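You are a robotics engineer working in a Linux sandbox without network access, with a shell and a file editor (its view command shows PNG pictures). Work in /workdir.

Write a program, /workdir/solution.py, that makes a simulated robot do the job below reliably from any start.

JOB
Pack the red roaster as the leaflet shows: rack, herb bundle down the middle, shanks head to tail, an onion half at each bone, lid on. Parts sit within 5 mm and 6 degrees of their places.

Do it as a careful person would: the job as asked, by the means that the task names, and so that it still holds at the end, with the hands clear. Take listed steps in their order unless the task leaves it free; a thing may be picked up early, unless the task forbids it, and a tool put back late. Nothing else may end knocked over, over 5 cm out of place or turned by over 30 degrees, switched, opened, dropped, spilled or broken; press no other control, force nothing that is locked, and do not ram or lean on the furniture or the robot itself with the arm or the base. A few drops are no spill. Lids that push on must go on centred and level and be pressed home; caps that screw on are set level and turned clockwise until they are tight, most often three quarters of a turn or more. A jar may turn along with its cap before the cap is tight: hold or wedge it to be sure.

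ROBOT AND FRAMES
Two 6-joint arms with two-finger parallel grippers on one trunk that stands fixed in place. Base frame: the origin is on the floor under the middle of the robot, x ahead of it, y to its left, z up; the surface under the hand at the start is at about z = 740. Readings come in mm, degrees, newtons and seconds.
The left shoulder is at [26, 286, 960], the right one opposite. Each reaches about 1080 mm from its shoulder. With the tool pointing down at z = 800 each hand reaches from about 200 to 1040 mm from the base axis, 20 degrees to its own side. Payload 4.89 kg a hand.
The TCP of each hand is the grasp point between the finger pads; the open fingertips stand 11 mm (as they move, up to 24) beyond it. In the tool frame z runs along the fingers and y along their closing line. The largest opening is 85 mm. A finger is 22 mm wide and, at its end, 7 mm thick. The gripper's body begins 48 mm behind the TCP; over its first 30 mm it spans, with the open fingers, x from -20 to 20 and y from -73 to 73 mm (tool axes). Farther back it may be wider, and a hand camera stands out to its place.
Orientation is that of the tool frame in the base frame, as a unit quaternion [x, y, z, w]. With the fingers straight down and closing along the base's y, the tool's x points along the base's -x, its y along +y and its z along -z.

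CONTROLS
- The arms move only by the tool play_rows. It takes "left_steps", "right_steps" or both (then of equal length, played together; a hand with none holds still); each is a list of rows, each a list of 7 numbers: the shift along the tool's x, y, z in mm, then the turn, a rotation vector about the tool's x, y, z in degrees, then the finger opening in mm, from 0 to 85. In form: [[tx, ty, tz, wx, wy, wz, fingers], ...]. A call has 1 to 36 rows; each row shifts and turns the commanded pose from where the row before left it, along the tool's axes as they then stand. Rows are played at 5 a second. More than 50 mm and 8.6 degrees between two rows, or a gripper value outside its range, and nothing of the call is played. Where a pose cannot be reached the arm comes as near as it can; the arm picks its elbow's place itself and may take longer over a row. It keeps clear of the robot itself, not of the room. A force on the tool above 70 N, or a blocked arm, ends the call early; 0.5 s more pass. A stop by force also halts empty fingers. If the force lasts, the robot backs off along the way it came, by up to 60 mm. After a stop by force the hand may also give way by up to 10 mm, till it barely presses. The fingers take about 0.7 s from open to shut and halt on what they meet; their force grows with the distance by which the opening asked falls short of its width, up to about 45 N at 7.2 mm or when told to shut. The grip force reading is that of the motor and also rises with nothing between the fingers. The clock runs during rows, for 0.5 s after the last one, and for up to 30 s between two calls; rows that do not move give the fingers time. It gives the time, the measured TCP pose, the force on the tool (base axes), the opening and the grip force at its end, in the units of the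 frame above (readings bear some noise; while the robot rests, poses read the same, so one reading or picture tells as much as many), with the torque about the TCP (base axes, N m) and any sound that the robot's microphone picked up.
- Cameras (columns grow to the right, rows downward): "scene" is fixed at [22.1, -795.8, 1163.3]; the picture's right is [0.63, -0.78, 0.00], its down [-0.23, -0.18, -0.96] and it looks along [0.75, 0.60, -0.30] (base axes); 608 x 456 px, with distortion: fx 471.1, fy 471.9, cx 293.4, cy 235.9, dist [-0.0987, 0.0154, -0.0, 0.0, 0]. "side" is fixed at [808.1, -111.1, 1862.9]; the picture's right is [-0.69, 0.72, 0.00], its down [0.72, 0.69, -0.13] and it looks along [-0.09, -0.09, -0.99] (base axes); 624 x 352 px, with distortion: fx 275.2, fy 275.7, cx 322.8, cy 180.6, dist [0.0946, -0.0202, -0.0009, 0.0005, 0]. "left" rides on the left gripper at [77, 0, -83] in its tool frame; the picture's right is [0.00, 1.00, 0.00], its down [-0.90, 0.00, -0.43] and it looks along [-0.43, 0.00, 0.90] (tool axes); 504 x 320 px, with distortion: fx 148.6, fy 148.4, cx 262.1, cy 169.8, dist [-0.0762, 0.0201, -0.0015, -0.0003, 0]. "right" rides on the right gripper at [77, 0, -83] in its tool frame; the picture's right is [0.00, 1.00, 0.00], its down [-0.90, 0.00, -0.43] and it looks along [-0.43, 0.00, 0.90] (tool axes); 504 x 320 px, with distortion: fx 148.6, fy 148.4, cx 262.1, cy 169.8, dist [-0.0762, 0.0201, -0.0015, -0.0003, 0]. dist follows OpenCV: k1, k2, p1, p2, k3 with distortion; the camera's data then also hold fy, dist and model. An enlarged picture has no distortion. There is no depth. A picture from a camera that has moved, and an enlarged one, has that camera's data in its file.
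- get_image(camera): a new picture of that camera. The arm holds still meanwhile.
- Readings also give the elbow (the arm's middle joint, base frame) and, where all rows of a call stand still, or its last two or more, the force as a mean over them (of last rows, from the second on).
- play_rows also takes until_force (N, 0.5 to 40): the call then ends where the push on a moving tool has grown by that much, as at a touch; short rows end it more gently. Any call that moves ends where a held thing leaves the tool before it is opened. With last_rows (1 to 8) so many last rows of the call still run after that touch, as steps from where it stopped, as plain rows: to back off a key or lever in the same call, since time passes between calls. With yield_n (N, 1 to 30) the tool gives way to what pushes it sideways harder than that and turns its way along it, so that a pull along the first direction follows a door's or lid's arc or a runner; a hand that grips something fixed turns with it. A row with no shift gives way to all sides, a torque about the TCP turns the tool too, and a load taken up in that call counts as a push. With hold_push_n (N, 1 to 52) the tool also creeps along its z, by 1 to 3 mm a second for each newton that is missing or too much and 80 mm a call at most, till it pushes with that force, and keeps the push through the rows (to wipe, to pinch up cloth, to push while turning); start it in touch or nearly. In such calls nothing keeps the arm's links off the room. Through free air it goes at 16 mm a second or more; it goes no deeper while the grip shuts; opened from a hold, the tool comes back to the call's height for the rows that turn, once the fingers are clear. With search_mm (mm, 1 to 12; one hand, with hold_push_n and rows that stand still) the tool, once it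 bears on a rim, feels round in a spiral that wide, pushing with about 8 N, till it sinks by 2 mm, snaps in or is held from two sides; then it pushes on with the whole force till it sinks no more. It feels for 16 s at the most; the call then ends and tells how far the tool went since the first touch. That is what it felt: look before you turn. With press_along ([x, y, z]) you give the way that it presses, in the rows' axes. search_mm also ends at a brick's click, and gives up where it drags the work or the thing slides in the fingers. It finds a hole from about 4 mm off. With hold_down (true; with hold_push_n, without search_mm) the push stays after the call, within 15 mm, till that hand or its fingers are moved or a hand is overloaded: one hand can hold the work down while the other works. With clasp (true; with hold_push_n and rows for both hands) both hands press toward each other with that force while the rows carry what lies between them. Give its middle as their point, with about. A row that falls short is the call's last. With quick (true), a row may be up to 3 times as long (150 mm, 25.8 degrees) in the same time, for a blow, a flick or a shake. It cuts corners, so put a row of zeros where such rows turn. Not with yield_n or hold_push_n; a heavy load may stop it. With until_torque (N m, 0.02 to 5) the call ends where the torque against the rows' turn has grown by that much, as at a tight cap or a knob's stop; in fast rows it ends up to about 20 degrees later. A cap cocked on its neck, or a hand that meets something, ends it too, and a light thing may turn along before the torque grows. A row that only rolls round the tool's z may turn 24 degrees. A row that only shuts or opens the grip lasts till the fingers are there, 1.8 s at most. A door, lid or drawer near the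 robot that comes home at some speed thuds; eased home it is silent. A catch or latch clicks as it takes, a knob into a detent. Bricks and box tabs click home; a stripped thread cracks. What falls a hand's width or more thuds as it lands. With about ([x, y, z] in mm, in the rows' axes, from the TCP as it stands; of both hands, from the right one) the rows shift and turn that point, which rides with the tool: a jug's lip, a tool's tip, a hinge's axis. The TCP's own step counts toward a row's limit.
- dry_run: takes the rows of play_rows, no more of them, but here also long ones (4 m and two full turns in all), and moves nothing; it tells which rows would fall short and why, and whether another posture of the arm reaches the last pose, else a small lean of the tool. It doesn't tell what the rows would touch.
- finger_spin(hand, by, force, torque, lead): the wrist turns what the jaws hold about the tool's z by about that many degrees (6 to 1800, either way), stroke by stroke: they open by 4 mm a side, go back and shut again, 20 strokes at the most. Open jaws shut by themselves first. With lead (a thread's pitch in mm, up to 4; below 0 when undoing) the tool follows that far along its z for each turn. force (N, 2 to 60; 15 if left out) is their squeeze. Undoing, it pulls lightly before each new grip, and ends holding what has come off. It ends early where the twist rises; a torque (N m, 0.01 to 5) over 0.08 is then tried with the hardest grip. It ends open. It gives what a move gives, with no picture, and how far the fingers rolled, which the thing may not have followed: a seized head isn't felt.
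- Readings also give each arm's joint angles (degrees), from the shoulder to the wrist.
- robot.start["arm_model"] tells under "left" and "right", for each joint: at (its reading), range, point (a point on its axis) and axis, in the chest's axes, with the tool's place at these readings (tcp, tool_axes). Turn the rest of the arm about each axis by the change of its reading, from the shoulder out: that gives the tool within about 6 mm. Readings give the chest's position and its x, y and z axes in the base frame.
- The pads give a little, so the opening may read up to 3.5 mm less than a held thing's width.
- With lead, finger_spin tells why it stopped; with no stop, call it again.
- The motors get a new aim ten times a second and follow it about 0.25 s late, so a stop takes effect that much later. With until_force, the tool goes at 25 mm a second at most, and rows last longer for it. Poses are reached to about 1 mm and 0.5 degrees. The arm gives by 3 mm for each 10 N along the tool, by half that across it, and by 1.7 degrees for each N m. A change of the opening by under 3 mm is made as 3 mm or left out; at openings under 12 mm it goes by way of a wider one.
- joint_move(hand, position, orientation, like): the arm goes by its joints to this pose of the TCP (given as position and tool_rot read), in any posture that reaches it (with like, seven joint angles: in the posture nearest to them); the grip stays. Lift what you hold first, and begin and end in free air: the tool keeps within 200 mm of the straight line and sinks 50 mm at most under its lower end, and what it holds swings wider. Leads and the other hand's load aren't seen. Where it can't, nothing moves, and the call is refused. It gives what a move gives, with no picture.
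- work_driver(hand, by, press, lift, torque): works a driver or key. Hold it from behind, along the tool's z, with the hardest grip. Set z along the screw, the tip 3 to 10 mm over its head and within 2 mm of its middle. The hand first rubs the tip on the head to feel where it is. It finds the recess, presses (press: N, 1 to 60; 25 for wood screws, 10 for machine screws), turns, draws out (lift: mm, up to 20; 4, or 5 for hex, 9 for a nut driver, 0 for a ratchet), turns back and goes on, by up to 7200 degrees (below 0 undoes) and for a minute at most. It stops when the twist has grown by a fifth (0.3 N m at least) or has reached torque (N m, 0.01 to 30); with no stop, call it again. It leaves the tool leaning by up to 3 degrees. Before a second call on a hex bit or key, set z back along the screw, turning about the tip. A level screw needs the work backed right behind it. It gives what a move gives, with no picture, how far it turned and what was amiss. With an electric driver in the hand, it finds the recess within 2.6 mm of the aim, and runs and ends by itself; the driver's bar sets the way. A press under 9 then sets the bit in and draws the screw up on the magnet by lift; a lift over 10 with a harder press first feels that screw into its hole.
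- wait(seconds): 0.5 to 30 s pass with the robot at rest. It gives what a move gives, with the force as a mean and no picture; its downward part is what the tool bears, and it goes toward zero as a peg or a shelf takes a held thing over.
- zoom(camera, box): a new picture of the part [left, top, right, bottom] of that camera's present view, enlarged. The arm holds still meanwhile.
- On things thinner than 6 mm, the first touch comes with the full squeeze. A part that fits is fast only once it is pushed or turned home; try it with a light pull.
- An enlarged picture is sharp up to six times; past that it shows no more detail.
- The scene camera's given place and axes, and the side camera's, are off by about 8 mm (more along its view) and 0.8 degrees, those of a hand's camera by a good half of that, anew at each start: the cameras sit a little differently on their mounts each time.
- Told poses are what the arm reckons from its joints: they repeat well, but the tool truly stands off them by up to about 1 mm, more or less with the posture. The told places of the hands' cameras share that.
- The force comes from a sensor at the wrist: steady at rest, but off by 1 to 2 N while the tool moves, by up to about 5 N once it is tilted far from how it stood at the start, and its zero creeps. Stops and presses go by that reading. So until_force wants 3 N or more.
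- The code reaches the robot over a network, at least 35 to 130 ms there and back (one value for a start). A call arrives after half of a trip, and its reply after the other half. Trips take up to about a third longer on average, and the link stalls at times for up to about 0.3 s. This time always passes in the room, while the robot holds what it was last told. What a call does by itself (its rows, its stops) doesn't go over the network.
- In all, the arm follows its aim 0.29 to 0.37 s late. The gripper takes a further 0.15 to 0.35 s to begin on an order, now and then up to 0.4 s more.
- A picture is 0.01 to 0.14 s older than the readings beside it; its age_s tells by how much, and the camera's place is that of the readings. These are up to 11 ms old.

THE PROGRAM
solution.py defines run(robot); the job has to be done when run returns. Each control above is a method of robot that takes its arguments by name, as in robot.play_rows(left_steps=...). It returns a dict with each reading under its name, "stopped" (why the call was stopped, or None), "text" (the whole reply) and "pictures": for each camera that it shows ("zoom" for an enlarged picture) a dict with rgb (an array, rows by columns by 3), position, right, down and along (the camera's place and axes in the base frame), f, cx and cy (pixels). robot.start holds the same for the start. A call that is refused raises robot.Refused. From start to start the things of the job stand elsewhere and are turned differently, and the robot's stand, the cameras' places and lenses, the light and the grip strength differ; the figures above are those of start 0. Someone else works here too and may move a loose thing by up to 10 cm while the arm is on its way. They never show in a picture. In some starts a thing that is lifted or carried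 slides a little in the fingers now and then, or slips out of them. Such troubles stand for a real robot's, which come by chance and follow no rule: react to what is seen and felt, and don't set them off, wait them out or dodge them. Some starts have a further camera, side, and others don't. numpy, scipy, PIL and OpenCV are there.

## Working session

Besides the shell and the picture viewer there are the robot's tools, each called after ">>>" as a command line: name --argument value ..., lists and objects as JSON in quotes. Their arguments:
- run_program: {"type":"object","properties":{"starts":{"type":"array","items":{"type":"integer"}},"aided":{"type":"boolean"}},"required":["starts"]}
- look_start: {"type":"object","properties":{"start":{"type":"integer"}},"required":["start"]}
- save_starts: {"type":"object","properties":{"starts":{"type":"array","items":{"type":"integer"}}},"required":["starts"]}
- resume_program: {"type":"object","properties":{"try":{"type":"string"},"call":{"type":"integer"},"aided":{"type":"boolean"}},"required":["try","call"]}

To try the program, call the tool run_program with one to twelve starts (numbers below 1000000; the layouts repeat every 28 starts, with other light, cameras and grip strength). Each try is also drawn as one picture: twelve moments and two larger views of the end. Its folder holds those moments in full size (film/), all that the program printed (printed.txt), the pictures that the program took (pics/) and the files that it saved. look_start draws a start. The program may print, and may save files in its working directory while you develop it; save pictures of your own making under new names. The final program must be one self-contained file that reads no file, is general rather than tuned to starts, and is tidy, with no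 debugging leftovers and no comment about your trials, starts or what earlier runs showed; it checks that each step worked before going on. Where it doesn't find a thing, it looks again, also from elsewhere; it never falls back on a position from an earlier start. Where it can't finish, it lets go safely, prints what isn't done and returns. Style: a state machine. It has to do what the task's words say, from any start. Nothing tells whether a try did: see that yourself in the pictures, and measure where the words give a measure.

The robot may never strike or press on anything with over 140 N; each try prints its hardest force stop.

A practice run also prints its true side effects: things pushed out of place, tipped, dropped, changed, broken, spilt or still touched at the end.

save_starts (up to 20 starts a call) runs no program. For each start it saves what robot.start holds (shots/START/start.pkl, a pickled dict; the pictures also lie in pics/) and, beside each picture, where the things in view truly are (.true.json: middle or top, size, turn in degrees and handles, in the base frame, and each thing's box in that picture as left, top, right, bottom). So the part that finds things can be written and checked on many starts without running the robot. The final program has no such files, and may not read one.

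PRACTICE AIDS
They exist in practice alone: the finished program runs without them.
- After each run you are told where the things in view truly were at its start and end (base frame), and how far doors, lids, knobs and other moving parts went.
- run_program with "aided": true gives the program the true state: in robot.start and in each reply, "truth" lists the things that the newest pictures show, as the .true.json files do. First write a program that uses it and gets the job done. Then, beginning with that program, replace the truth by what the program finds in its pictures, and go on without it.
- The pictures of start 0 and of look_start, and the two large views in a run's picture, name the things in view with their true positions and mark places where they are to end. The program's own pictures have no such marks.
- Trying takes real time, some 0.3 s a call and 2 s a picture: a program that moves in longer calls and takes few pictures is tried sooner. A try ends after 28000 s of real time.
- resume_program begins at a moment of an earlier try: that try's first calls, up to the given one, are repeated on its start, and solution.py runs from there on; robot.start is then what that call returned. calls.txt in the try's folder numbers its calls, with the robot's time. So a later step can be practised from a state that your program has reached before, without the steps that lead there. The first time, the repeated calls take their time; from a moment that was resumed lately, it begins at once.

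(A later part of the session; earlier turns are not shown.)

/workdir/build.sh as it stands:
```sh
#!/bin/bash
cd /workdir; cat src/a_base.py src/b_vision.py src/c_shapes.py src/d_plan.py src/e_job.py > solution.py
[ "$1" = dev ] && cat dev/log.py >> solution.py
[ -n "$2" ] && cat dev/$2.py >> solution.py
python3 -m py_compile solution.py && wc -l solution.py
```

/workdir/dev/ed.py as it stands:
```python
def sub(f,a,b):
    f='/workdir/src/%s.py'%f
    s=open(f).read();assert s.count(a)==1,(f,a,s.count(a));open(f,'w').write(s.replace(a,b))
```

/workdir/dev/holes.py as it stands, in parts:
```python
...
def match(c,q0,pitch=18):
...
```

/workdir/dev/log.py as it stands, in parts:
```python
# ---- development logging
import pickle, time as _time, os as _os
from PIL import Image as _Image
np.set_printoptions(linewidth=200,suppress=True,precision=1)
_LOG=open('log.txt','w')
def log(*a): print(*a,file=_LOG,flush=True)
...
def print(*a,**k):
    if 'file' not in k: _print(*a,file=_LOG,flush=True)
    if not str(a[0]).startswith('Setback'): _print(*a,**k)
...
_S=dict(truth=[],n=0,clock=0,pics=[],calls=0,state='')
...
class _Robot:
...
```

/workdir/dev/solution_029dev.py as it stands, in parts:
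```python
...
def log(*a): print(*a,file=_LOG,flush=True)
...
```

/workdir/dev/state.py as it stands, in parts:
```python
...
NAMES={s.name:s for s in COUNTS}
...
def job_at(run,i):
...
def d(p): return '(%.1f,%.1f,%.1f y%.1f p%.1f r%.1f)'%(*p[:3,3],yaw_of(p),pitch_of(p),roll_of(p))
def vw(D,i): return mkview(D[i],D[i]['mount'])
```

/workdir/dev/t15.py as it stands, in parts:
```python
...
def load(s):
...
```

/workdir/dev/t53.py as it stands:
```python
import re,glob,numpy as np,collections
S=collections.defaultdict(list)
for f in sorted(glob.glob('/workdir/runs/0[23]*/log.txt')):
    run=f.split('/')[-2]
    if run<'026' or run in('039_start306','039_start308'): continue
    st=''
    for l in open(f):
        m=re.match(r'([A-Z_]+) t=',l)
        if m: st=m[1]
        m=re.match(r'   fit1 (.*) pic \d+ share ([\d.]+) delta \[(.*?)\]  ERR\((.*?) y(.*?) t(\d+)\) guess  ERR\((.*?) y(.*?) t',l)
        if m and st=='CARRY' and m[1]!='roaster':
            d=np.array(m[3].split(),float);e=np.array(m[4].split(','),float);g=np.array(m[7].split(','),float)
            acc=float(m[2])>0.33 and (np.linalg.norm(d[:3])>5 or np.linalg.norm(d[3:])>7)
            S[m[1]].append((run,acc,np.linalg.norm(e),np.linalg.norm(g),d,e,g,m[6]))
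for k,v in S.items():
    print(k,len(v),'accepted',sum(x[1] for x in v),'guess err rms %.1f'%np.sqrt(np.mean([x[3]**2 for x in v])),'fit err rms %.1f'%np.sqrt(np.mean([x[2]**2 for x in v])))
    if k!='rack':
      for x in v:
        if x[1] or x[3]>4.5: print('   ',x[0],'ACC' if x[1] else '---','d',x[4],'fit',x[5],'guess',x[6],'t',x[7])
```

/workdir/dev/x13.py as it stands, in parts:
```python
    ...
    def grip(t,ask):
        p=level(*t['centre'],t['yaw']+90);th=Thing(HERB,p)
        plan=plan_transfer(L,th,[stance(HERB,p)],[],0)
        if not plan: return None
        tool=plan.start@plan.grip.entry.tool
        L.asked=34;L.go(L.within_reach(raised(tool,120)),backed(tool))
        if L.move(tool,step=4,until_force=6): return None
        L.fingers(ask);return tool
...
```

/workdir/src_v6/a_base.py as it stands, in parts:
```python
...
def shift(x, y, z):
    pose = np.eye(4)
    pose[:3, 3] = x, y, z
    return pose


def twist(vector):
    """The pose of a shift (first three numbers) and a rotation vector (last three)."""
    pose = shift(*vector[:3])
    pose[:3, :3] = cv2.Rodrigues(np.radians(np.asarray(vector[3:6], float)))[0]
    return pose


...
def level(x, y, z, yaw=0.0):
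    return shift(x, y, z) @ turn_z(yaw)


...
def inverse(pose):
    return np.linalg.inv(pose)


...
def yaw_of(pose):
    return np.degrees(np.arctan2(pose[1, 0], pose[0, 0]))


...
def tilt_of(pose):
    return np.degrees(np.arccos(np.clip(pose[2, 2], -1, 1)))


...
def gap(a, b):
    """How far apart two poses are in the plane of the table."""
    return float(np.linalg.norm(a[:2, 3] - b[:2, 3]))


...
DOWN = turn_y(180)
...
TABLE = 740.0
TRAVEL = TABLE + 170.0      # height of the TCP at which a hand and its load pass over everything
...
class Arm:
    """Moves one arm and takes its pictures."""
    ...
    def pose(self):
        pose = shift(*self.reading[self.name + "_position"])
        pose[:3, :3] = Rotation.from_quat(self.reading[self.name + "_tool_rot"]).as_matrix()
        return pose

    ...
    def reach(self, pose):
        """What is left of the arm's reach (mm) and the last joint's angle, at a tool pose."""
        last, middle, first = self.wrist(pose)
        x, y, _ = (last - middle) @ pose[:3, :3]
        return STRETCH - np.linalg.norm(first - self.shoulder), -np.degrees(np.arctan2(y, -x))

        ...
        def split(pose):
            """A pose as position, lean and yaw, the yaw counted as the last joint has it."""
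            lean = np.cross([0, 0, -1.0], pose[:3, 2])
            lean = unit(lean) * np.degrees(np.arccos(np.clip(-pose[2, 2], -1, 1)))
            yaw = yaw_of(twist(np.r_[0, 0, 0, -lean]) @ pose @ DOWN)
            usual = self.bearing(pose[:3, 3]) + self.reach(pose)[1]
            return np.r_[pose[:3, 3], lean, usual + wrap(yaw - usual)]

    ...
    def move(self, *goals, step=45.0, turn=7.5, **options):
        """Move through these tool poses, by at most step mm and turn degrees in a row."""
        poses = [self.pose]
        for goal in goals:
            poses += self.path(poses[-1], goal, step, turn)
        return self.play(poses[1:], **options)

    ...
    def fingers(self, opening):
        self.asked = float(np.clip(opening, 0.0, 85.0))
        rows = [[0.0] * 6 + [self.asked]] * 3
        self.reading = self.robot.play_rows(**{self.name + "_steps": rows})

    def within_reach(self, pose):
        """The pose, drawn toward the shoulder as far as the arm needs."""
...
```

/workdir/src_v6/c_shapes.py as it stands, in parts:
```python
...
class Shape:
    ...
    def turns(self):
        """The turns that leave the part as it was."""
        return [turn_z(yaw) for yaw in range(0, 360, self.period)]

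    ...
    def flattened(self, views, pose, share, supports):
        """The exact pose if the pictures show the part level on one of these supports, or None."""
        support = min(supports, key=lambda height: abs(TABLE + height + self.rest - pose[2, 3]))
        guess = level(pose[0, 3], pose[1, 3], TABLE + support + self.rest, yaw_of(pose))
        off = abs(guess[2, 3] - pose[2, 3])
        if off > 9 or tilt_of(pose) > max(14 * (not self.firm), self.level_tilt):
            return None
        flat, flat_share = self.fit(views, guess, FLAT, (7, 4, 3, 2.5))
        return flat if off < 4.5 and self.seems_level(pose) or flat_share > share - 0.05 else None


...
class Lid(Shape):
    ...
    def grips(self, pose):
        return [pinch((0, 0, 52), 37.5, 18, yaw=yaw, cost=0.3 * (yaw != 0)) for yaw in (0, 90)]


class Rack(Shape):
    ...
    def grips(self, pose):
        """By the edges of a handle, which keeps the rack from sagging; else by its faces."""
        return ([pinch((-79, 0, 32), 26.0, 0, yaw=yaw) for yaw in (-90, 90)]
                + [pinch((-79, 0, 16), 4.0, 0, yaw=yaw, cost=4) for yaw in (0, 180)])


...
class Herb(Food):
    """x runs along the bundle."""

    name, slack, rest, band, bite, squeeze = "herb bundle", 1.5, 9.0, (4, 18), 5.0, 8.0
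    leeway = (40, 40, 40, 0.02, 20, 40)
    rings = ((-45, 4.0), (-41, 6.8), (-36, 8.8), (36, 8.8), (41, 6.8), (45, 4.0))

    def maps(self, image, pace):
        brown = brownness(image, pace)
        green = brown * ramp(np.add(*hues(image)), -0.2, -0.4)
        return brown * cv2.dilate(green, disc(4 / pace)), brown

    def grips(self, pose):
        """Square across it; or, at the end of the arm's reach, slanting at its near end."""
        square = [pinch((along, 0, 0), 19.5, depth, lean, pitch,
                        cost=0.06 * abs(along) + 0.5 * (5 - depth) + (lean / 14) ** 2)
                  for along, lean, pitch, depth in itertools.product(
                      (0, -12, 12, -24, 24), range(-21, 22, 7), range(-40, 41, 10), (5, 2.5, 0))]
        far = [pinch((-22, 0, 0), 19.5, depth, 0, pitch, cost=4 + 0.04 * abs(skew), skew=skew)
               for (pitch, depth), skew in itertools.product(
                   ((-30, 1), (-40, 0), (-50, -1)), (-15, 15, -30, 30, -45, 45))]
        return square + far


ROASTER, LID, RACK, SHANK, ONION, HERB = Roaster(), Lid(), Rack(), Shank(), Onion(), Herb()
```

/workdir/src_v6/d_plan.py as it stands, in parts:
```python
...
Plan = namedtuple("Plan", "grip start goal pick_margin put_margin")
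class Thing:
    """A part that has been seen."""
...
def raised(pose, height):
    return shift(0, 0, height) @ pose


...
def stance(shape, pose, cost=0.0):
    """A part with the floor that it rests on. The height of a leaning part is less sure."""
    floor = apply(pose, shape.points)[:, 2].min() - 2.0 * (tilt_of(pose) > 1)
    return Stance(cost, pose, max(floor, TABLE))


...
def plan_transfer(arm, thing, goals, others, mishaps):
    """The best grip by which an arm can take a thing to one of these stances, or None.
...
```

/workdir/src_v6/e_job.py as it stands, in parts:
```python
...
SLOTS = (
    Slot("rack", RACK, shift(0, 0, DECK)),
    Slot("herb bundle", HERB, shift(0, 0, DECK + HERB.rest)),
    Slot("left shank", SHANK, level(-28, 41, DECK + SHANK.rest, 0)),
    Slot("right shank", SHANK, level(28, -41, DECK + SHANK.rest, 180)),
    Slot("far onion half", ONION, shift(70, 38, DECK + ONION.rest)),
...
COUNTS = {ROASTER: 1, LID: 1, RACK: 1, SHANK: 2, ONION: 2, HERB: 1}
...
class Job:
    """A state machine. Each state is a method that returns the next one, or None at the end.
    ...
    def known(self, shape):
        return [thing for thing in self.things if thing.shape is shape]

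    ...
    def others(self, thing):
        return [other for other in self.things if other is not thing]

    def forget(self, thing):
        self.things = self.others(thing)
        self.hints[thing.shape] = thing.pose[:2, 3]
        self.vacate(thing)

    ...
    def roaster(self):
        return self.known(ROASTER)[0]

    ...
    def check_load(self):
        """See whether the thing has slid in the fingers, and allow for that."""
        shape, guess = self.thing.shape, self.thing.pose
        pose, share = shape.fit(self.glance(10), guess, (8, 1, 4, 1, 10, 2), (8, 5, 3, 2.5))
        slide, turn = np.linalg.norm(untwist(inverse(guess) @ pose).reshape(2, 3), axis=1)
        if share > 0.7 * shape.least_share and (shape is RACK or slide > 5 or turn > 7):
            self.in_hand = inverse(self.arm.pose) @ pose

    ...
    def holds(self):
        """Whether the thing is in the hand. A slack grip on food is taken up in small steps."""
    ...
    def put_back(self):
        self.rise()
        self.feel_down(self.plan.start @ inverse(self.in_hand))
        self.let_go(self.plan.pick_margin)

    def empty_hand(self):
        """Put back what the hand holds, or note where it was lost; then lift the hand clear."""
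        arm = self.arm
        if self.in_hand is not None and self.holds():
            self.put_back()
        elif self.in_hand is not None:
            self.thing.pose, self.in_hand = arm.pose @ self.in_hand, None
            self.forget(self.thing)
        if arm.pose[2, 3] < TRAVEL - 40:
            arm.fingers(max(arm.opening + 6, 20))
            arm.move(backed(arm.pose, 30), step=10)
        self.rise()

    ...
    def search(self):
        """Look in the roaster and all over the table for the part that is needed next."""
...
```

```bash
cd /workdir && cat dev/state.py; cat > dev/t55.py <<'E'
# could the left arm put the thing straight into its slot?
exec(open('/workdir/dev/state.py').read())
import re,glob
seen=set()
for f in sorted(glob.glob('/workdir/runs/0[23]*/log.txt'),reverse=True):
    run=f.split('/')[-2];lay=int(run.split('start')[1])%28
    if lay in seen or run<'026': continue
    L=open(f).read().split('\n')
    for n,l in enumerate(L):
        m=re.match(r'MAKE_PLAN t=\d+ call \d+ pic (\d+) (.*) (left|right)',l)
        if not m or 'plan hold' not in L[n+1] or not re.search(sys.argv[1],m.group(2)): continue
        pic=int(m.group(1))
        try: j,D=job_at(run,pic)
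        except Exception as e: break
        if D[pic]['label']!='grasp': continue
        seen.add(lay)
        v=vw(D,pic);th=min(j.known(NAMES[m.group(2)]),key=lambda t:gap(t.pose,v.tool));shape=th.shape
        places=[j.roaster.pose@s.pose for s in SLOTS if s.shape is shape]
        goals=[stance(shape,p@t) for p in places for t in shape.turns()]
        o='%2d %s %s R%s'%(lay,m.group(3)[0],d(th.pose)[:30],np.round(j.roaster.pose[:2,3]))
        for arm in (j.left,j.right):
            p=plan_transfer(arm,th,goals,j.others(th),0)
            if p:
                h=p.grip.hold.tool
                o+=' | %s c%.1f tilt %.0f/%.0f %s spare %.0f'%(arm.name[0],p.grip.cost,tilt_of(p.start@h@DOWN),tilt_of(p.goal@h@DOWN),d(h@DOWN),arm.reach(raised(p.goal@h,70))[0])
            else: o+=' | %s none'%arm.name[0]
        print(o);break
E
python3 dev/t55.py herb | sort -n | cut -c1-230
```

```text
# rebuild a job from a saved picture's list of things
exec(open('/workdir/dev/off.py').read())
exec(compile(open('/workdir/src/e_job.py').read(),'e_job','exec'))
NAMES={s.name:s for s in COUNTS}
class Rb: pass
def job_at(run,i):
    D=pickle.load(open('/workdir/runs/%s/data.pkl'%run,'rb'));rb=Rb();rb.start=pickle.load(open('/workdir/shots/0/start.pkl','rb'))
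    j=Job(rb)
    for n,p,l in D[i]['things']:
        t=Thing(NAMES[n],p);t.is_level=l;j.things.append(t)
    j.homes[RACK]=[p for d in D if d["label"]=="take_stock" for n,p,l in d["things"] if n=="rack"][0];j.row=j.homes[RACK][:2,3]
    near=max(j.roaster.pose[0,3]-70,j.row[0]-105)
    j.spots=[((near+dx,j.row[1],TABLE),dx/60) for dx in (0,70,140)]
    return j,D
def d(p): return '(%.1f,%.1f,%.1f y%.1f p%.1f r%.1f)'%(*p[:3,3],yaw_of(p),pitch_of(p),roll_of(p))
def vw(D,i): return mkview(D[i],D[i]['mount'])
 0 l (967.7,119.7,761.0 y89.8 p0.0  R[ 753. -324.] | l none | r none
 1 r (894.7,18.4,761.0 y49.2 p-0.0  R[ 720. -330.] | l c3.5 tilt 21/21 (20.3,-2.8,22.7 y2.5 p19.8 r7.4) spare 9 | r c0.0 tilt 10/10 (-3.4,0.0,19.0 y0.0 p-10.0 r0.0) spare 295
 2 l (915.4,137.0,761.0 y157.6 p0.0 R[ 717. -279.] | l c1.5 tilt 12/12 (-3.8,2.6,21.4 y1.2 p-9.9 r-7.1) spare 11 | r none
 3 l (971.4,205.7,761.0 y31.0 p0.0  R[ 841. -237.] | l c2.5 tilt 40/40 (15.6,0.0,18.6 y0.0 p40.0 r0.0) spare 11 | r none
 4 l (1048.4,70.6,761.0 y17.9 p-0.0 R[ 883. -262.] | l none | r none
 5 l (984.8,186.1,749.0 y21.5 p-0.0 R[ 788. -135.] | l c0.7 tilt 10/10 (-15.4,0.0,19.0 y0.0 p-10.0 r0.0) spare 46 | r none
 6 l (939.5,143.3,761.0 y85.4 p-0.0 R[ 791. -216.] | l c1.2 tilt 20/20 (-7.5,0.0,20.5 y0.0 p-20.0 r0.0) spare 17 | r none
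 7 l (1010.4,239.5,761.0 y63.1 p-0. R[ 856. -173.] | l c4.2 tilt 17/17 (-16.2,5.8,23.3 y2.4 p-9.7 r-14.2) spare 9 | r none
 8 l (941.9,150.6,761.0 y135.3 p0.0 R[ 752. -275.] | l c2.9 tilt 12/12 (-27.8,2.6,21.4 y1.2 p-9.9 r-7.1) spare 7 | r none
 9 l (943.3,57.2,761.0 y35.4 p-0.0  R[ 754. -318.] | l c2.5 tilt 40/40 (15.6,0.0,18.6 y0.0 p40.0 r0.0) spare 8 | r c2.0 tilt 20/20 (19.5,0.0,20.5 y0.0 p20.0 r0.0) spare 101
10 l (923.1,267.8,761.0 y127.3 p-0. R[ 779. -177.] | l c0.0 tilt 10/10 (-3.4,0.0,19.0 y0.0 p-10.0 r0.0) spare 17 | r none
11 l (982.2,131.7,761.0 y6.1 p0.0 r R[ 838. -181.] | l c2.9 tilt 12/12 (-27.8,2.6,21.4 y1.2 p-9.9 r-7.1) spare 8 | r none
12 l (948.4,59.4,761.0 y147.6 p0.0  R[ 790. -268.] | l c2.5 tilt 30/30 (12.2,0.0,21.1 y0.0 p30.0 r0.0) spare 8 | r none
13 l (926.7,199.6,761.0 y19.0 p-0.0 R[ 791. -161.] | l c0.0 tilt 10/10 (-3.4,0.0,19.0 y0.0 p-10.0 r0.0) spare 18 | r none
14 l (1033.3,222.6,749.0 y85.7 p-0. R[ 824. -187.] | l none | r none
15 l (1021.6,224.8,761.0 y50.8 p-0. R[ 849. -129.] | l c3.5 tilt 17/17 (-4.2,5.8,23.3 y2.4 p-9.7 r-14.2) spare 29 | r none
16 l (972.7,23.7,761.0 y149.0 p0.0  R[ 839. -309.] | l none | r none
17 l (982.2,150.7,761.0 y-1.7 p-0.0 R[ 821. -164.] | l c1.4 tilt 10/10 (-27.4,0.0,19.0 y0.0 p-10.0 r0.0) spare 10 | r none
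18 l (929.8,112.1,761.0 y172.1 p-0. R[ 773. -316.] | l none | r none
19 l (955.9,116.3,761.0 y65.9 p-0.0 R[ 804. -219.] | l c2.9 tilt 12/12 (-27.8,2.6,21.4 y1.2 p-9.9 r-7.1) spare 10 | r none
20 l (1074.4,248.6,761.0 y51.6 p-0. R[ 897. -180.] | l none | r none
21 l (929.2,232.9,749.0 y100.5 p-0. R[ 761. -121.] | l c0.0 tilt 0/0 (-0.0,0.0,19.3 y0.0 p-0.0 r0.0) spare 30 | r none
22 l (882.6,156.6,761.0 y143.8 p0.0 R[ 852. -261.] | l none | r none
23 l (936.7,175.1,761.0 y22.6 p0.0  R[ 777. -228.] | l c1.2 tilt 20/20 (-7.5,0.0,20.5 y0.0 p-20.0 r0.0) spare 15 | r none
24 l (930.0,87.0,761.0 y164.6 p0.0  R[ 757. -221.] | l c0.7 tilt 10/10 (-15.4,0.0,19.0 y0.0 p-10.0 r0.0) spare 13 | r c4.2 tilt 21/21 (32.3,2.8,22.7 y-2.5 p19.8 r-7.4) spare 60
25 l (1020.9,234.3,756.4 y149.9 p-1 R[ 857. -127.] | l c2.5 tilt 18/30 (12.2,0.0,21.1 y0.0 p30.0 r0.0) spare 55 | r none
26 l (1019.5,180.1,761.0 y44.4 p-0. R[ 829. -225.] | l c4.2 tilt 21/21 (32.3,-2.8,22.7 y2.5 p19.8 r7.4) spare 18 | r none
27 l (889.7,83.4,761.0 y-1.7 p0.0 r R[ 748. -277.] | l c2.8 tilt 21/21 (-8.3,2.8,22.7 y2.5 p-19.8 r-7.4) spare 17 | r c1.2 tilt 20/20 (-7.5,0.0,20.5 y0.0 p-20.0 r0.0) spare 304
```

```bash
cd /workdir && cat dev/x13.py | head -50; sed -n 66,73p runs/039_start308/calls.txt
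```

```text
def run(robot):
    L,R=Arm(robot,'left'),Arm(robot,'right')
    def herb(r): return ([t for t in r['truth'] if t['name']=='herb bundle']+[None])[0]
    t=herb(robot.start)
    if t is None: return print('unseen')
    mode=int(t['centre'][1])%2
    def grip(t,ask):
        p=level(*t['centre'],t['yaw']+90);th=Thing(HERB,p)
        plan=plan_transfer(L,th,[stance(HERB,p)],[],0)
        if not plan: return None
        tool=plan.start@plan.grip.entry.tool
        L.asked=34;L.go(L.within_reach(raised(tool,120)),backed(tool))
        if L.move(tool,step=4,until_force=6): return None
        L.fingers(ask);return tool
    out=[]
    if mode==0:
        tool=grip(t,15.5)
        if tool is None: return print('no grip')
        out.append((L.asked,L.opening,L.squeeze))
        for ask in np.arange(15,12.1,-0.4):
            L.fingers(ask);L.fingers(ask);out.append((round(float(ask),1),L.opening,L.squeeze))
        print('SQUEEZE',out);L.fingers(34);L.go(backed(tool))
    else:
        for k in range(10):
            tool=grip(t,15.5)
            if tool is None: out.append('no grip');break
            f=L.squeeze
            s=L.move(raised(tool,70),L.within_reach(raised(tool,150)),step=20)
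            if not s: L.fingers(34)
            robot.wait(seconds=1)
            r=robot.zoom(camera='left',box=[0,0,504,320]);t=herb(r)
            if t is None: out.append('lost');break
            out.append((f,'slip' if s else 'drop',t['centre'][2],t['tilt']))
        print('DROPS',out)
66 125.8 s play_rows
67 125.8 s zoom
68 131.5 s play_rows
69 133.9 s play_rows
70 136.0 s play_rows
71 140.5 s play_rows
72 145.2 s play_rows
73 148.9 s play_rows
```

```bash
cd /workdir && cat > dev/x14.py <<'E'

ASK,DEEPER=14.5,0.0
def run(robot):
    L=Arm(robot,'left');L.asked=35.5
    def say(n): print(n,L.pose[:3,3].round(1),L.opening,L.squeeze,L.reading['stopped'],L.reading['clock'])
    start=L.pose
    if DEEPER: L.move(start@shift(0,0,DEEPER),step=2.5,until_force=5.0)
    L.fingers(ASK);say('grip')
    herb=level(967.7,119.7,761.0,89.8)
    goal=level(684.0,-127.1,748.8,0)@inverse(herb)@L.pose
    s=L.move(raised(L.pose,70),raised(L.pose,TRAVEL-L.pose[2,3]),step=20);say('up')
    if not s: L.move(raised(goal,TRAVEL-goal[2,3]),step=30,turn=6);say('over')
    L.reading=robot.wait(seconds=1);say('wait')
E
./build.sh x x14
```

```text
1978 solution.py
```

>>> resume_program --try "039_start308" --call 68 --aided true

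```text
start 308: the program crashed; ended at 132 s after 0 calls; force stops 0; side effects: none; picture: runs/041_start308/film.png
truly, at the start (base frame, mm): red roaster middle [753.0, -324.0, 784.0], turned -88.0 degrees; roasting rack middle [750.0, -125.0, 771.0], turned -95.0 degrees; seared lamb shank middle [724.0, 101.0, 778.0], turned -1.0 degrees; red onion half middle [834.0, 146.0, 763.0], turned 82.0 degrees; seared lamb shank middle [723.0, 23.0, 778.0], turned -1.0 degrees; red onion half middle [839.0, 13.0, 766.0], turned 86.0 degrees; herb bundle middle [970.0, 123.0, 761.0], turned 180.0 degrees; red roaster lid middle [753.0, -538.0, 770.0], turned -89.0 degrees; white prep board middle [815.0, 61.0, 746.0], turned -91.0 degrees
truly, at the end (base frame, mm): red roaster middle [753.0, -324.0, 784.0], turned -88.0 degrees; roasting rack middle [754.0, -324.0, 775.0], turned 92.0 degrees; seared lamb shank middle [724.0, 101.0, 778.0], turned -1.0 degrees; red onion half middle [834.0, 146.0, 763.0], turned 82.0 degrees; seared lamb shank middle [723.0, 23.0, 778.0], turned -1.0 degrees; red onion half middle [839.0, 13.0, 766.0], turned 86.0 degrees; herb bundle middle [970.0, 123.0, 761.0], turned 180.0 degrees; red roaster lid middle [753.0, -538.0, 770.0], turned -89.0 degrees; white prep board middle [815.0, 61.0, 746.0], turned -91.0 degrees
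Traceback (most recent call last):
  File "solution.py", line 1969, in run
    L=Arm(robot,'left');L.asked=35.5
  File "solution.py", line 250, in __init__
    picture = robot.start["pictures"][name]
              ~~~~~~~~~~~~~~~~~~~~~~~^^^^^^
KeyError: 'left'
```

```bash
cd /workdir && python3 - <<'E'
s=open('dev/x14.py').read()
s=s.replace("    L=Arm(robot,'left');","    import pickle\n    s0=pickle.load(open('/workdir/shots/0/start.pkl','rb'))\n    robot.start['pictures']=s0['pictures'];robot.start.setdefault('arm_model',s0['arm_model']);robot.start.setdefault('chest position',s0['chest position'])\n    L=Arm(robot,'left');")
open('dev/x14.py','w').write(s)
E
python3 - <<'E'
import pickle
s0=pickle.load(open('/workdir/shots/0/start.pkl','rb'));print(s0['arm_model']['left']['point'][0],s0['chest position'])
E
./build.sh x x14
```

```text
[60.0, 420.0, 0.0] [-0.1, -0.1, 959.9]
1981 solution.py
```

>>> resume_program --try "039_start308" --call 68 --aided true

```text
start 308: the program ran to its end; ended at 141 s after 4 calls; force stops 0; side effects: braise herbs is still touched; picture: runs/042_start308/film.png
truly, at the start (base frame, mm): red roaster middle [753.0, -324.0, 784.0], turned -88.0 degrees; roasting rack middle [750.0, -125.0, 771.0], turned -95.0 degrees; seared lamb shank middle [724.0, 101.0, 778.0], turned -1.0 degrees; red onion half middle [834.0, 146.0, 763.0], turned 82.0 degrees; seared lamb shank middle [723.0, 23.0, 778.0], turned -1.0 degrees; red onion half middle [839.0, 13.0, 766.0], turned 86.0 degrees; herb bundle middle [970.0, 123.0, 761.0], turned 180.0 degrees; red roaster lid middle [753.0, -538.0, 770.0], turned -89.0 degrees; white prep board middle [815.0, 61.0, 746.0], turned -91.0 degrees
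truly, at the end (base frame, mm): red roaster middle [753.0, -324.0, 784.0], turned -88.0 degrees; roasting rack middle [754.0, -324.0, 775.0], turned 92.0 degrees; seared lamb shank middle [724.0, 101.0, 778.0], turned -1.0 degrees; red onion half middle [834.0, 146.0, 763.0], turned 82.0 degrees; seared lamb shank middle [723.0, 23.0, 778.0], turned -1.0 degrees; red onion half middle [839.0, 13.0, 766.0], turned 86.0 degrees; herb bundle middle [687.0, -127.0, 889.0], turned 92.0 degrees; red roaster lid middle [753.0, -538.0, 770.0], turned -89.0 degrees; white prep board middle [815.0, 61.0, 746.0], turned -91.0 degrees; leaflet middle [1069.0, -320.0, 873.0], turned -99.0 degrees
grip [965.3 134.9 782.5] 17.5 16.0 None 133.9
up [963.6 135.  909. ] 17.5 16.2 None 136.0
over [ 699.3 -124.1  910.4] 17.5 16.0 None 139.8
wait [ 699.5 -124.1  910.4] 17.5 16.1 None 141.4
```

```bash
cd /workdir && cat > dev/t56.py <<'E'
src=open('/workdir/dev/t53.py').read().split('for k,v in S.items()')[0];exec(src)
for k,v in S.items():
    if k=='rack': continue
    print(k,len(v))
    for sl,tu in ((5,7),(7,10),(7,13),(8,13),(9,15),(99,99)):
        acc=[x for x in v if x[1] and (np.linalg.norm(x[4][:3])>sl or np.linalg.norm(x[4][3:])>tu)]
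        e=[np.hypot(*(x[5] if any(x is a for a in acc) else x[6])[:2]) for x in v]
        print('  ',sl,tu,'acc',len(acc),'better',sum(x[2]<x[3]-1 for x in acc),'worse',sum(x[2]>x[3]+1 for x in acc),'xy>3:',sum(np.array(e)>3),'rms %.2f'%np.sqrt(np.mean(np.square(e))))
    for x in v:
        if x[3]>6: print('      ',x[0],x[1],'d',x[4],'fit',x[5],'guess',x[6],'t',x[7])
E
python3 dev/t56.py | cut -c1-170
```

```text
herb bundle 203
   5 7 acc 77 better 1 worse 74 xy>3: 38 rms 2.74
   7 10 acc 10 better 0 worse 9 xy>3: 12 rms 2.43
   7 13 acc 10 better 0 worse 9 xy>3: 12 rms 2.43
   8 13 acc 3 better 0 worse 2 xy>3: 7 rms 2.28
   9 15 acc 0 better 0 worse 0 xy>3: 5 rms 2.22
   99 99 acc 0 better 0 worse 0 xy>3: 5 rms 2.22
       029_start138 True d [-5.  -0.4 -0.4 -0.  -4.3 -0.7] fit [20.3 -0.6 -1.7] guess [25.4 -0.2 -1.4] t 0
       034_start172 True d [ 1.7  1.3 -3.3 -0.   7.4  2. ] fit [-2.6 -3.6 -3.4] guess [-4.3 -4.9 -0.2] t 16
       034_start188 True d [ 0.7 -0.6 -1.8 -0.  12.8  2.4] fit [-5.4 -6.1 -1.9] guess [-6.2 -5.5 -0. ] t 4
shank 270
   5 7 acc 20 better 4 worse 7 xy>3: 8 rms 1.63
   7 10 acc 4 better 2 worse 2 xy>3: 5 rms 1.57
   7 13 acc 2 better 2 worse 0 xy>3: 4 rms 1.53
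   8 13 acc 2 better 2 worse 0 xy>3: 4 rms 1.53
   9 15 acc 1 better 1 worse 0 xy>3: 5 rms 1.55
   99 99 acc 0 better 0 worse 0 xy>3: 5 rms 1.90
       030_start146 True d [-12.3  -0.9  -4.4  -0.  -31.2  -0. ] fit [-6.7 -0.2 33.3] guess [-19.   -1.1  37.7] t 91
       030_start146 True d [-4.5  2.5 -6.7  0.1 -6.9  0.2] fit [-0.7  0.7 -1.8] guess [ 3.7 -2.   5. ] t 4
       034_start187 True d [-6.4 -0.1 -1.3 -0.   1.1 -1.6] fit [ 6.1 -0.7 15.5] guess [-0.3 -0.8 16.8] t 38
       035_start199 False d [-2.7 -1.   1.2 -0.1 -5.3  3.1] fit [ 0.6  0.6 -4.4] guess [ 3.3  0.9 -5.9] t 57
       035_start205 False d [-10.3  -0.1   1.4  -0.    4.    0.2] fit [-9.8  4.9 18.3] guess [ 0.5  5.6 17.1] t 39
       035_start213 False d [-2.5 -0.2  0.1 -0.   0.4  0.4] fit [-3.7 -1.   5.4] guess [-2.6  1.3  5.5] t 69
onion half 249
   5 7 acc 12 better 2 worse 3 xy>3: 2 rms 1.12
   7 10 acc 0 better 0 worse 0 xy>3: 3 rms 1.20
   7 13 acc 0 better 0 worse 0 xy>3: 3 rms 1.20
   8 13 acc 0 better 0 worse 0 xy>3: 3 rms 1.20
   9 15 acc 0 better 0 worse 0 xy>3: 3 rms 1.20
   99 99 acc 0 better 0 worse 0 xy>3: 3 rms 1.20
       031_start140 True d [ 2.1 -0.5  4.6 -0.   1.7 -0. ] fit [-2.   0.1  3.1] guess [-5.5  0.5  6.8] t 126
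       038_start205 False d [ 0.8 -0.3 -4.5  0.1 -1.3  0. ] fit [-1.3  0.6  1.5] guess [-0.5  0.4  6. ] t 1
       039_start311 False d [ 3.3 -0.2 -1.5 -0.  -1.9  0. ] fit [-3.  -0.8  5.6] guess [-1.   1.8  7.1] t 15
```

```bash
cd /workdir && cat > /tmp/e1.py <<'E'
exec(open('/workdir/dev/ed.py').read())
sub('e_job','(shape is RACK or slide > 5 or turn > 7)','(shape is RACK or slide > 8 or turn > 13)')
sub('c_shapes','(4, 18), 5.0, 8.0','(4, 18), 4.5, 8.0')
sub('c_shapes','''        support = min(supports, key=lambda height: abs(TABLE + height + self.rest - pose[2, 3]))
        guess = level(pose[0, 3], pose[1, 3], TABLE + support + self.rest, yaw_of(pose))
        off = abs(guess[2, 3] - pose[2, 3])
''','''        height = max(pose[2, 3] - TABLE - self.rest, min(supports))
        support = min(supports, key=lambda support: abs(support - height))
        guess = level(pose[0, 3], pose[1, 3], TABLE + support + self.rest, yaw_of(pose))
        off = abs(support - height)
''')
sub('e_job','''    def empty_hand(self):
        """Put back what the hand holds, or note where it was lost; then lift the hand clear."""
        arm = self.arm
        if self.in_hand is not None and self.holds():
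            self.put_back()
        elif self.in_hand is not None:
            self.thing.pose, self.in_hand = arm.pose @ self.in_hand, None
            self.forget(self.thing)
''','''    def lay_down_rack(self):
        """Lower a rack that has swung round in the fingers onto its first place, by feel."""
        arm = self.arm
        tool = min((self.homes[RACK] @ turn @ DOWN for turn in RACK.turns()),
                   key=lambda tool: abs(arm.reach(tool)[1]))
        arm.move(arm.within_reach(raised(arm.pose, TABLE + 300 - arm.pose[2, 3])),
                 arm.within_reach(raised(tool, 300)), step=20)
        arm.move(arm.within_reach(raised(tool, 200)), tool, step=4.0, until_force=RACK.touch)
        arm.fingers(30)

    def empty_hand(self):
        """Put back what the hand holds, or note where it was lost; then lift the hand clear."""
        arm = self.arm
        if self.in_hand is not None and self.holds():
            self.put_back()
        elif self.in_hand is not None:
            if self.thing.shape is RACK and arm.opening > 2:
                self.lay_down_rack()
            self.thing.pose, self.in_hand = arm.pose @ self.in_hand, None
            self.forget(self.thing)
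''')
E
python3 /tmp/e1.py; grep -n "w [0-9.]* f" runs/039_start300/log.txt | sed -n 1,8p | cut -c1-200; grep -h -B1 "SLIP" runs/0[23]*/log.txt | grep "ask 0.0" | cut -c1-120
```

```text
26:    #43 r 11 rows ask 42.0 -> [804.9, 23.0, 864.9] F [0.1, 0.2, 0.9] w 42.4 f 0.1 
28:    #45 r 24 rows ask 42.0 -> [805.3, 25.6, 804.8] F [0.0, -0.3, 0.6] w 42.4 f 0.0 
29:    #46 r 3 rows ask 0.0 -> [805.3, 25.7, 805.0] F [-1.2, 0.5, 1.6] w 26.0 f 34.4 
62:    #121 r 13 rows ask 0.0 -> [604.2, -389.1, 1031.7] F [-0.3, -0.5, 0.0] w 0.0 f 27.4 stopped in row 5 (right hand): the held thing left the tool; the commanded pose is now the
    #374 r 7 rows ask 0.0 -> [781.6, -394.1, 909.8] F [0.0, 0.5, -0.2] w 26.7 f 0.0 stopped in row 7 (right hand): the h
    #48 r 7 rows ask 0.0 -> [750.7, -225.9, 910.9] F [0.3, 0.5, -0.2] w 0.0 f 28.9 stopped in row 7 (right hand): the he
    #328 r 7 rows ask 0.0 -> [846.1, -443.9, 875.5] F [0.3, 0.8, -0.5] w 0.0 f 29.9 stopped in row 5 (right hand): the h
    #1083 r 7 rows ask 0.0 -> [802.4, -440.5, 871.2] F [-0.4, -0.6, -0.3] w 0.0 f 19.4 stopped in row 5 (right hand): th
    #1102 r 7 rows ask 0.0 -> [801.8, -441.0, 893.0] F [0.1, -0.7, 0.3] w 0.0 f 11.6 stopped in row 6 (right hand): the 
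    #48 r 30 rows ask 0.0 -> [784.9, -106.9, 910.2] F [-0.3, -0.3, 1.1] w 0.0 f 35.7 stopped in row 6 (right hand): the 
    #121 r 26 rows ask 0.0 -> [788.4, -85.3, 783.3] F [-0.3, -1.1, -0.7] w 0.0 f 29.4 stopped in row 26 (right hand): th
    #101 r 26 rows ask 0.0 -> [755.0, -269.3, 781.7] F [-0.4, -0.6, 0.1] w 0.0 f 26.0 stopped in row 26 (right hand): th
    #157 r 27 rows ask 0.0 -> [772.3, -315.4, 782.7] F [0.0, 1.0, 0.6] w 0.0 f 28.8 stopped in row 27 (right hand): the 
    #101 r 27 rows ask 0.0 -> [837.9, -211.7, 782.8] F [-1.2, 1.5, 0.2] w 0.0 f 26.0 stopped in row 27 (right hand): the
    #133 r 28 rows ask 0.0 -> [873.7, -210.5, 782.6] F [-1.1, -1.5, 0.7] w 0.0 f 33.7 stopped in row 28 (right hand): th
    #101 r 27 rows ask 0.0 -> [843.2, -178.0, 783.4] F [-0.9, -1.2, 0.6] w 0.0 f 19.8 stopped in row 27 (right hand): th
    #101 r 27 rows ask 0.0 -> [848.4, -78.9, 782.7] F [0.9, -1.5, -0.2] w 0.0 f 26.8 stopped in row 27 (right hand): the
    #81 r 27 rows ask 0.0 -> [728.9, -378.9, 783.4] F [0.2, 1.6, -0.2] w 0.0 f 22.3 stopped in row 27 (right hand): the 
    #129 r 27 rows ask 0.0 -> [857.3, -187.7, 782.6] F [0.5, -1.5, 0.4] w 0.0 f 22.1 stopped in row 27 (right hand): the
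    #138 r 27 rows ask 0.0 -> [799.0, -183.4, 783.4] F [0.0, 0.8, -0.8] w 0.0 f 29.3 stopped in row 27 (right hand): the
    #101 r 27 rows ask 0.0 -> [763.1, -367.2, 782.7] F [0.1, 1.6, 0.0] w 0.0 f 25.6 stopped in row 27 (right hand): the 
    #109 r 27 rows ask 0.0 -> [789.7, -315.8, 783.2] F [0.3, 1.4, -0.1] w 0.0 f 28.8 stopped in row 27 (right hand): the
    #121 r 13 rows ask 0.0 -> [604.2, -389.1, 1031.7] F [-0.3, -0.5, 0.0] w 0.0 f 27.4 stopped in row 5 (right hand): th
```

View /workdir/runs/039_start300/film.png

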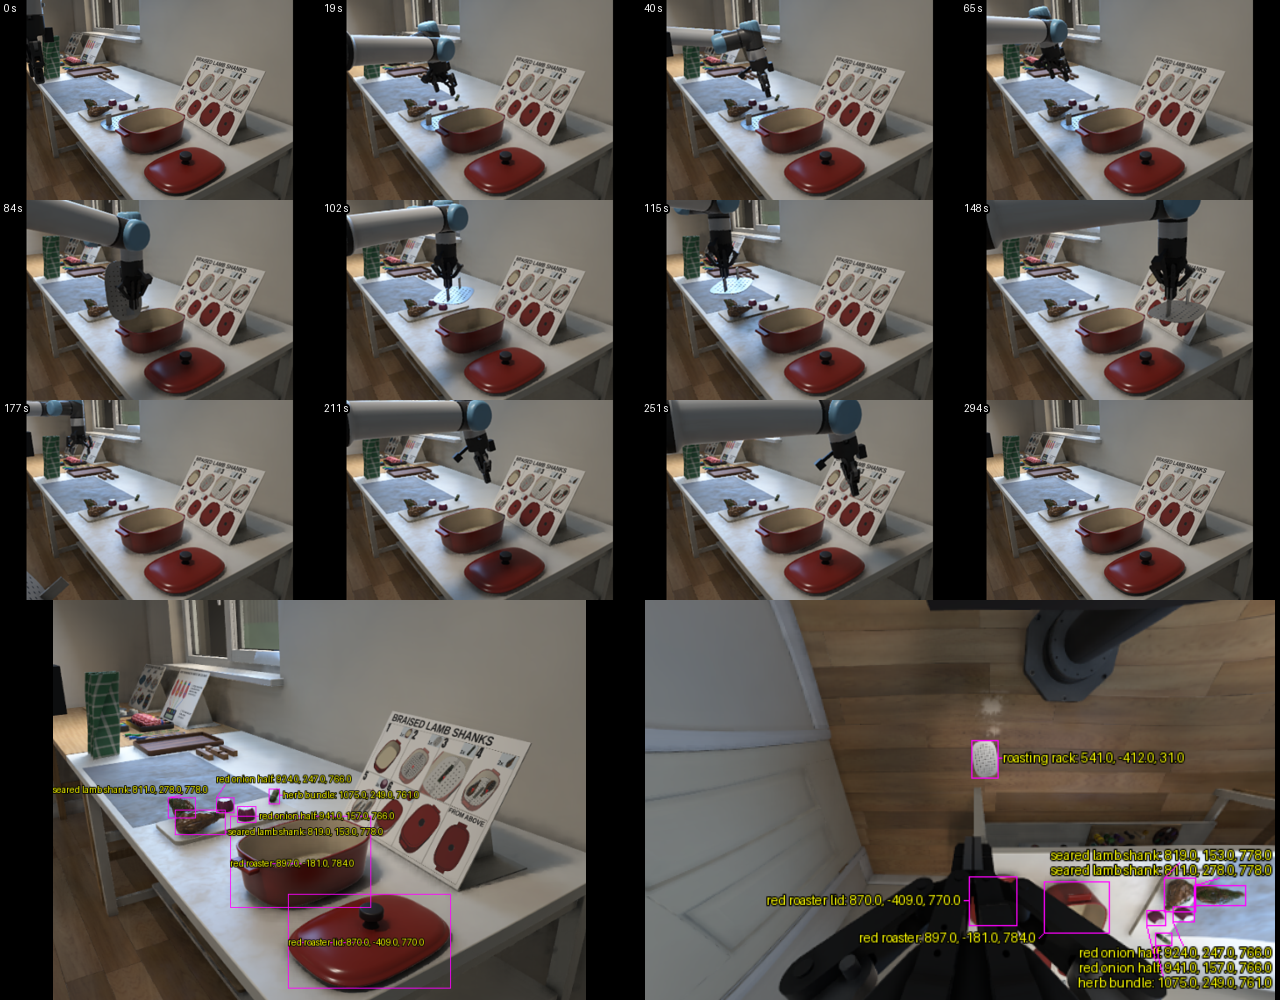

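>>> save_starts --starts '[300]'

```text
shots/300: start.pkl, pics/000_scene.true.json, pics/000_right.true.json, pics/000_left.true.json, pics/000_side.true.json
```

```bash
cd /workdir && cat > dev/x15.py <<'E'

def run(robot):
    now=robot.start
    rb=_Robot(robot);rb.start=pickle.load(open('/workdir/shots/300/start.pkl','rb'))
    j=_S['job']=Job(rb)
    j.left.reading=j.right.reading=now
    j.right.mount=twist([0.88, -2.24, -11.33, -0.04, -0.47, -0.07]);j.left.mount=twist([0.25, 1.12, 1.87, -0.32, -0.12, 0.23])
    j.calibrated=[j.left,j.right];j.arm=j.right;j.right.asked=0.0
    rack=j.thing=Thing(RACK,level(884.6,24.3,749.2,0));j.things=[rack];j.homes[RACK]=rack.pose
    x,y=rack.pose[:2,3]
    j.hints={shape: np.array([x, y - 300] if shape.firm else [x + 20, y + 190]) for shape in COUNTS}
    g=RACK.grips(None)[1];j.plan=Plan(g,rack.pose,rack.pose,8,8);j.in_hand=inverse(g.hold.tool)
    print('opening',j.right.opening,j.right.squeeze,now['right_torque'],now['right_ft_force'])
    j.find_rack=j.recover
    ch=j.choose
    def choose():
        if 'rack' in j.filled: return j.finish
        return ch()
    j.choose=choose
    j.run()
    pickle.dump(_S['pics'],open('data.pkl','wb'))
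E
./build.sh dev x15
```

```text
2112 solution.py
```

>>> resume_program --try "039_start300" --call 48 --aided true

```text
start 300: the program ran to its end; ended at 443 s after 185 calls; force stops 0; side effects: none; picture: runs/044_start300/film.png
truly, at the start (base frame, mm): red roaster middle [897.0, -180.0, 784.0], turned -85.0 degrees; roasting rack middle [885.0, 25.0, 771.0], turned -90.0 degrees; seared lamb shank middle [811.0, 278.0, 778.0], turned 94.0 degrees; red onion half middle [924.0, 247.0, 766.0], turned 87.0 degrees; seared lamb shank middle [819.0, 153.0, 778.0], turned 2.0 degrees; red onion half middle [941.0, 157.0, 766.0], turned -88.0 degrees; herb bundle middle [1075.0, 249.0, 761.0], turned 142.0 degrees; red roaster lid middle [870.0, -409.0, 770.0], turned -87.0 degrees
truly, at the end (base frame, mm): red roaster middle [897.0, -181.0, 784.0], turned -85.0 degrees; roasting rack middle [1021.0, 13.0, 771.0], turned -95.0 degrees; seared lamb shank middle [811.0, 278.0, 778.0], turned 94.0 degrees; red onion half middle [924.0, 247.0, 766.0], turned 87.0 degrees; seared lamb shank middle [819.0, 153.0, 778.0], turned 2.0 degrees; red onion half middle [941.0, 157.0, 766.0], turned -88.0 degrees; herb bundle middle [1075.0, 249.0, 761.0], turned 142.0 degrees; red roaster lid middle [870.0, -409.0, 770.0], turned -87.0 degrees
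opening 4.4 31.9 [-0.2, -0.02, 0.0] [-0.1, 0.2, -2.3]
Cannot go on: dev: stuck
Not in place: rack, herb bundle, left shank, right shank, far onion half, near onion half, lid
```

```bash
cd /workdir && head -50 runs/044_start300/log.txt | cut -c1-200
```

```text
opening 4.4 31.9 [-0.2, -0.02, 0.0] [-0.1, 0.2, -2.3]
RECOVER t=0 call 0 pic 0 rack right
    #2 r 36 rows ask 0.0 -> [848.3, 5.1, 915.4] F [-0.3, -0.1, -1.8] w 4.4 f 31.9 
    #3 r 36 rows ask 0.0 -> [871.4, 17.7, 817.9] F [0.3, -0.1, -0.1] w 4.4 f 31.5 stopped in row 29 (right hand): the force on the tool changed by as much as was asked; the
    #4 r 3 rows ask 30.0 -> [871.3, 17.7, 818.0] F [-0.4, -0.2, 0.5] w 30.0 f 0.1 
    #5 r 3 rows ask 36.0 -> [871.3, 17.7, 818.0] F [0.0, -0.3, 0.5] w 36.0 f 0.0 
TAKE_STOCK t=109 call 7 pic 0 rack right
   scan [905. 214.] 240 left 15s ['rack ERR(-3.0,-1.2,-0.6 y-0.0 t0)', 'shank ERR(-1.8,-1.1,0.1 y0.4 t0)', 'shank ERR(-1.7,-0.2,-1.3 y0.1 t0)', 'onion half ERR(-2.2,-0.9,-0.4 y0.0 t0)', 'onion half ER
   scan [ 885. -276.] 240 right 16s ['roaster ERR(-0.7,-0.9,-0.0 y0.1 t0)', 'lid ERR(-1.1,-0.6,-0.7 y-0.5 t0)']
   stock rack (1018.0,11.8,748.6 y-5.0 p0.1 r-0.0)
   stock shank (817.2,151.9,778.1 y2.4 p-0.6 r2.0)
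   stock shank (809.3,277.8,776.7 y94.1 p2.2 r3.1)
   stock onion half (921.8,246.1,765.6 y-0.0 p-1.9 r0.2)
   stock onion half (938.9,156.6,765.3 y0.0 p-1.9 r-0.8)
   stock herb bundle (1073.3,248.4,759.3 y50.9 p1.7 r0.0)
   stock roaster (896.3,-181.9,740.0 y5.1 p0.0 r0.0)
   stock lid (868.9,-409.6,739.3 y2.5 p0.7 r1.2)
INSPECT t=136 call 17 pic 4 rack right
   roaster (896.5,-181.3,740.0 y5.2 p0.0 r0.0)  ERR(-0.5,-0.3,-0.0 y0.2 t0) filled []
CHOOSE t=142 call 21 pic 6 rack right
MEASURE t=142 call 21 pic 6 rack right
   refit rack True level (1020.0,12.2,749.2 y-5.0 p0.0 r-0.0)  ERR(-1.0,-0.8,-0.0 y0.0 t0) share 0.96 free (1020.4,12.2,748.6 y-5.0 p0.1 r-0.0) flat 0.96
MAKE_PLAN t=146 call 25 pic 8 rack right
MEASURE t=146 call 25 pic 8 rack right
   refit rack True level (1019.0,12.4,749.2 y-5.0 p0.0 r0.0)  ERR(-2.0,-0.6,-0.0 y-0.0 t0) share 0.97 free (1019.0,12.4,749.2 y-5.0 p0.1 r0.1) flat 0.97
MAKE_PLAN t=159 call 30 pic 10 rack left
NUDGE t=159 call 30 pic 10 rack left
Setback: no grip on the rack
RECOVER t=159 call 30 pic 10 rack left
TAKE_STOCK t=159 call 30 pic 10 rack left
   stock rack (1019.0,12.4,749.2 y-5.0 p0.0 r0.0)
   stock shank (817.2,151.9,778.1 y2.4 p-0.6 r2.0)
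   stock shank (809.3,277.8,776.7 y94.1 p2.2 r3.1)
   stock onion half (921.8,246.1,765.6 y-0.0 p-1.9 r0.2)
   stock onion half (938.9,156.6,765.3 y0.0 p-1.9 r-0.8)
   stock herb bundle (1073.3,248.4,759.3 y50.9 p1.7 r0.0)
   stock roaster (896.5,-181.3,740.0 y5.2 p0.0 r0.0)
   stock lid (868.9,-409.6,739.3 y2.5 p0.7 r1.2)
INSPECT t=159 call 30 pic 10 rack left
   roaster (896.9,-181.4,740.0 y5.0 p0.0 r-0.0)  ERR(-0.1,-0.4,-0.0 y0.0 t0) filled []
CHOOSE t=169 call 35 pic 12 rack right
MEASURE t=169 call 35 pic 12 rack right
   refit rack True level (1020.1,12.2,749.2 y-5.0 p0.0 r-0.0)  ERR(-0.9,-0.8,-0.0 y-0.0 t0) share 0.89 free (1020.2,12.3,749.0 y-5.0 p0.1 r-0.0) flat 0.89
MAKE_PLAN t=173 call 39 pic 14 rack right
MEASURE t=173 call 39 pic 14 rack right
   refit rack True level (1018.7,12.3,749.2 y-5.0 p0.0 r-0.0)  ERR(-2.3,-0.7,-0.0 y-0.0 t0) share 0.94 free (1018.9,12.3,748.9 y-5.0 p0.1 r-0.0) flat 0.94
MAKE_PLAN t=184 call 44 pic 16 rack left
NUDGE t=184 call 44 pic 16 rack left
Setback: no grip on the rack
RECOVER t=184 call 44 pic 16 rack left
```

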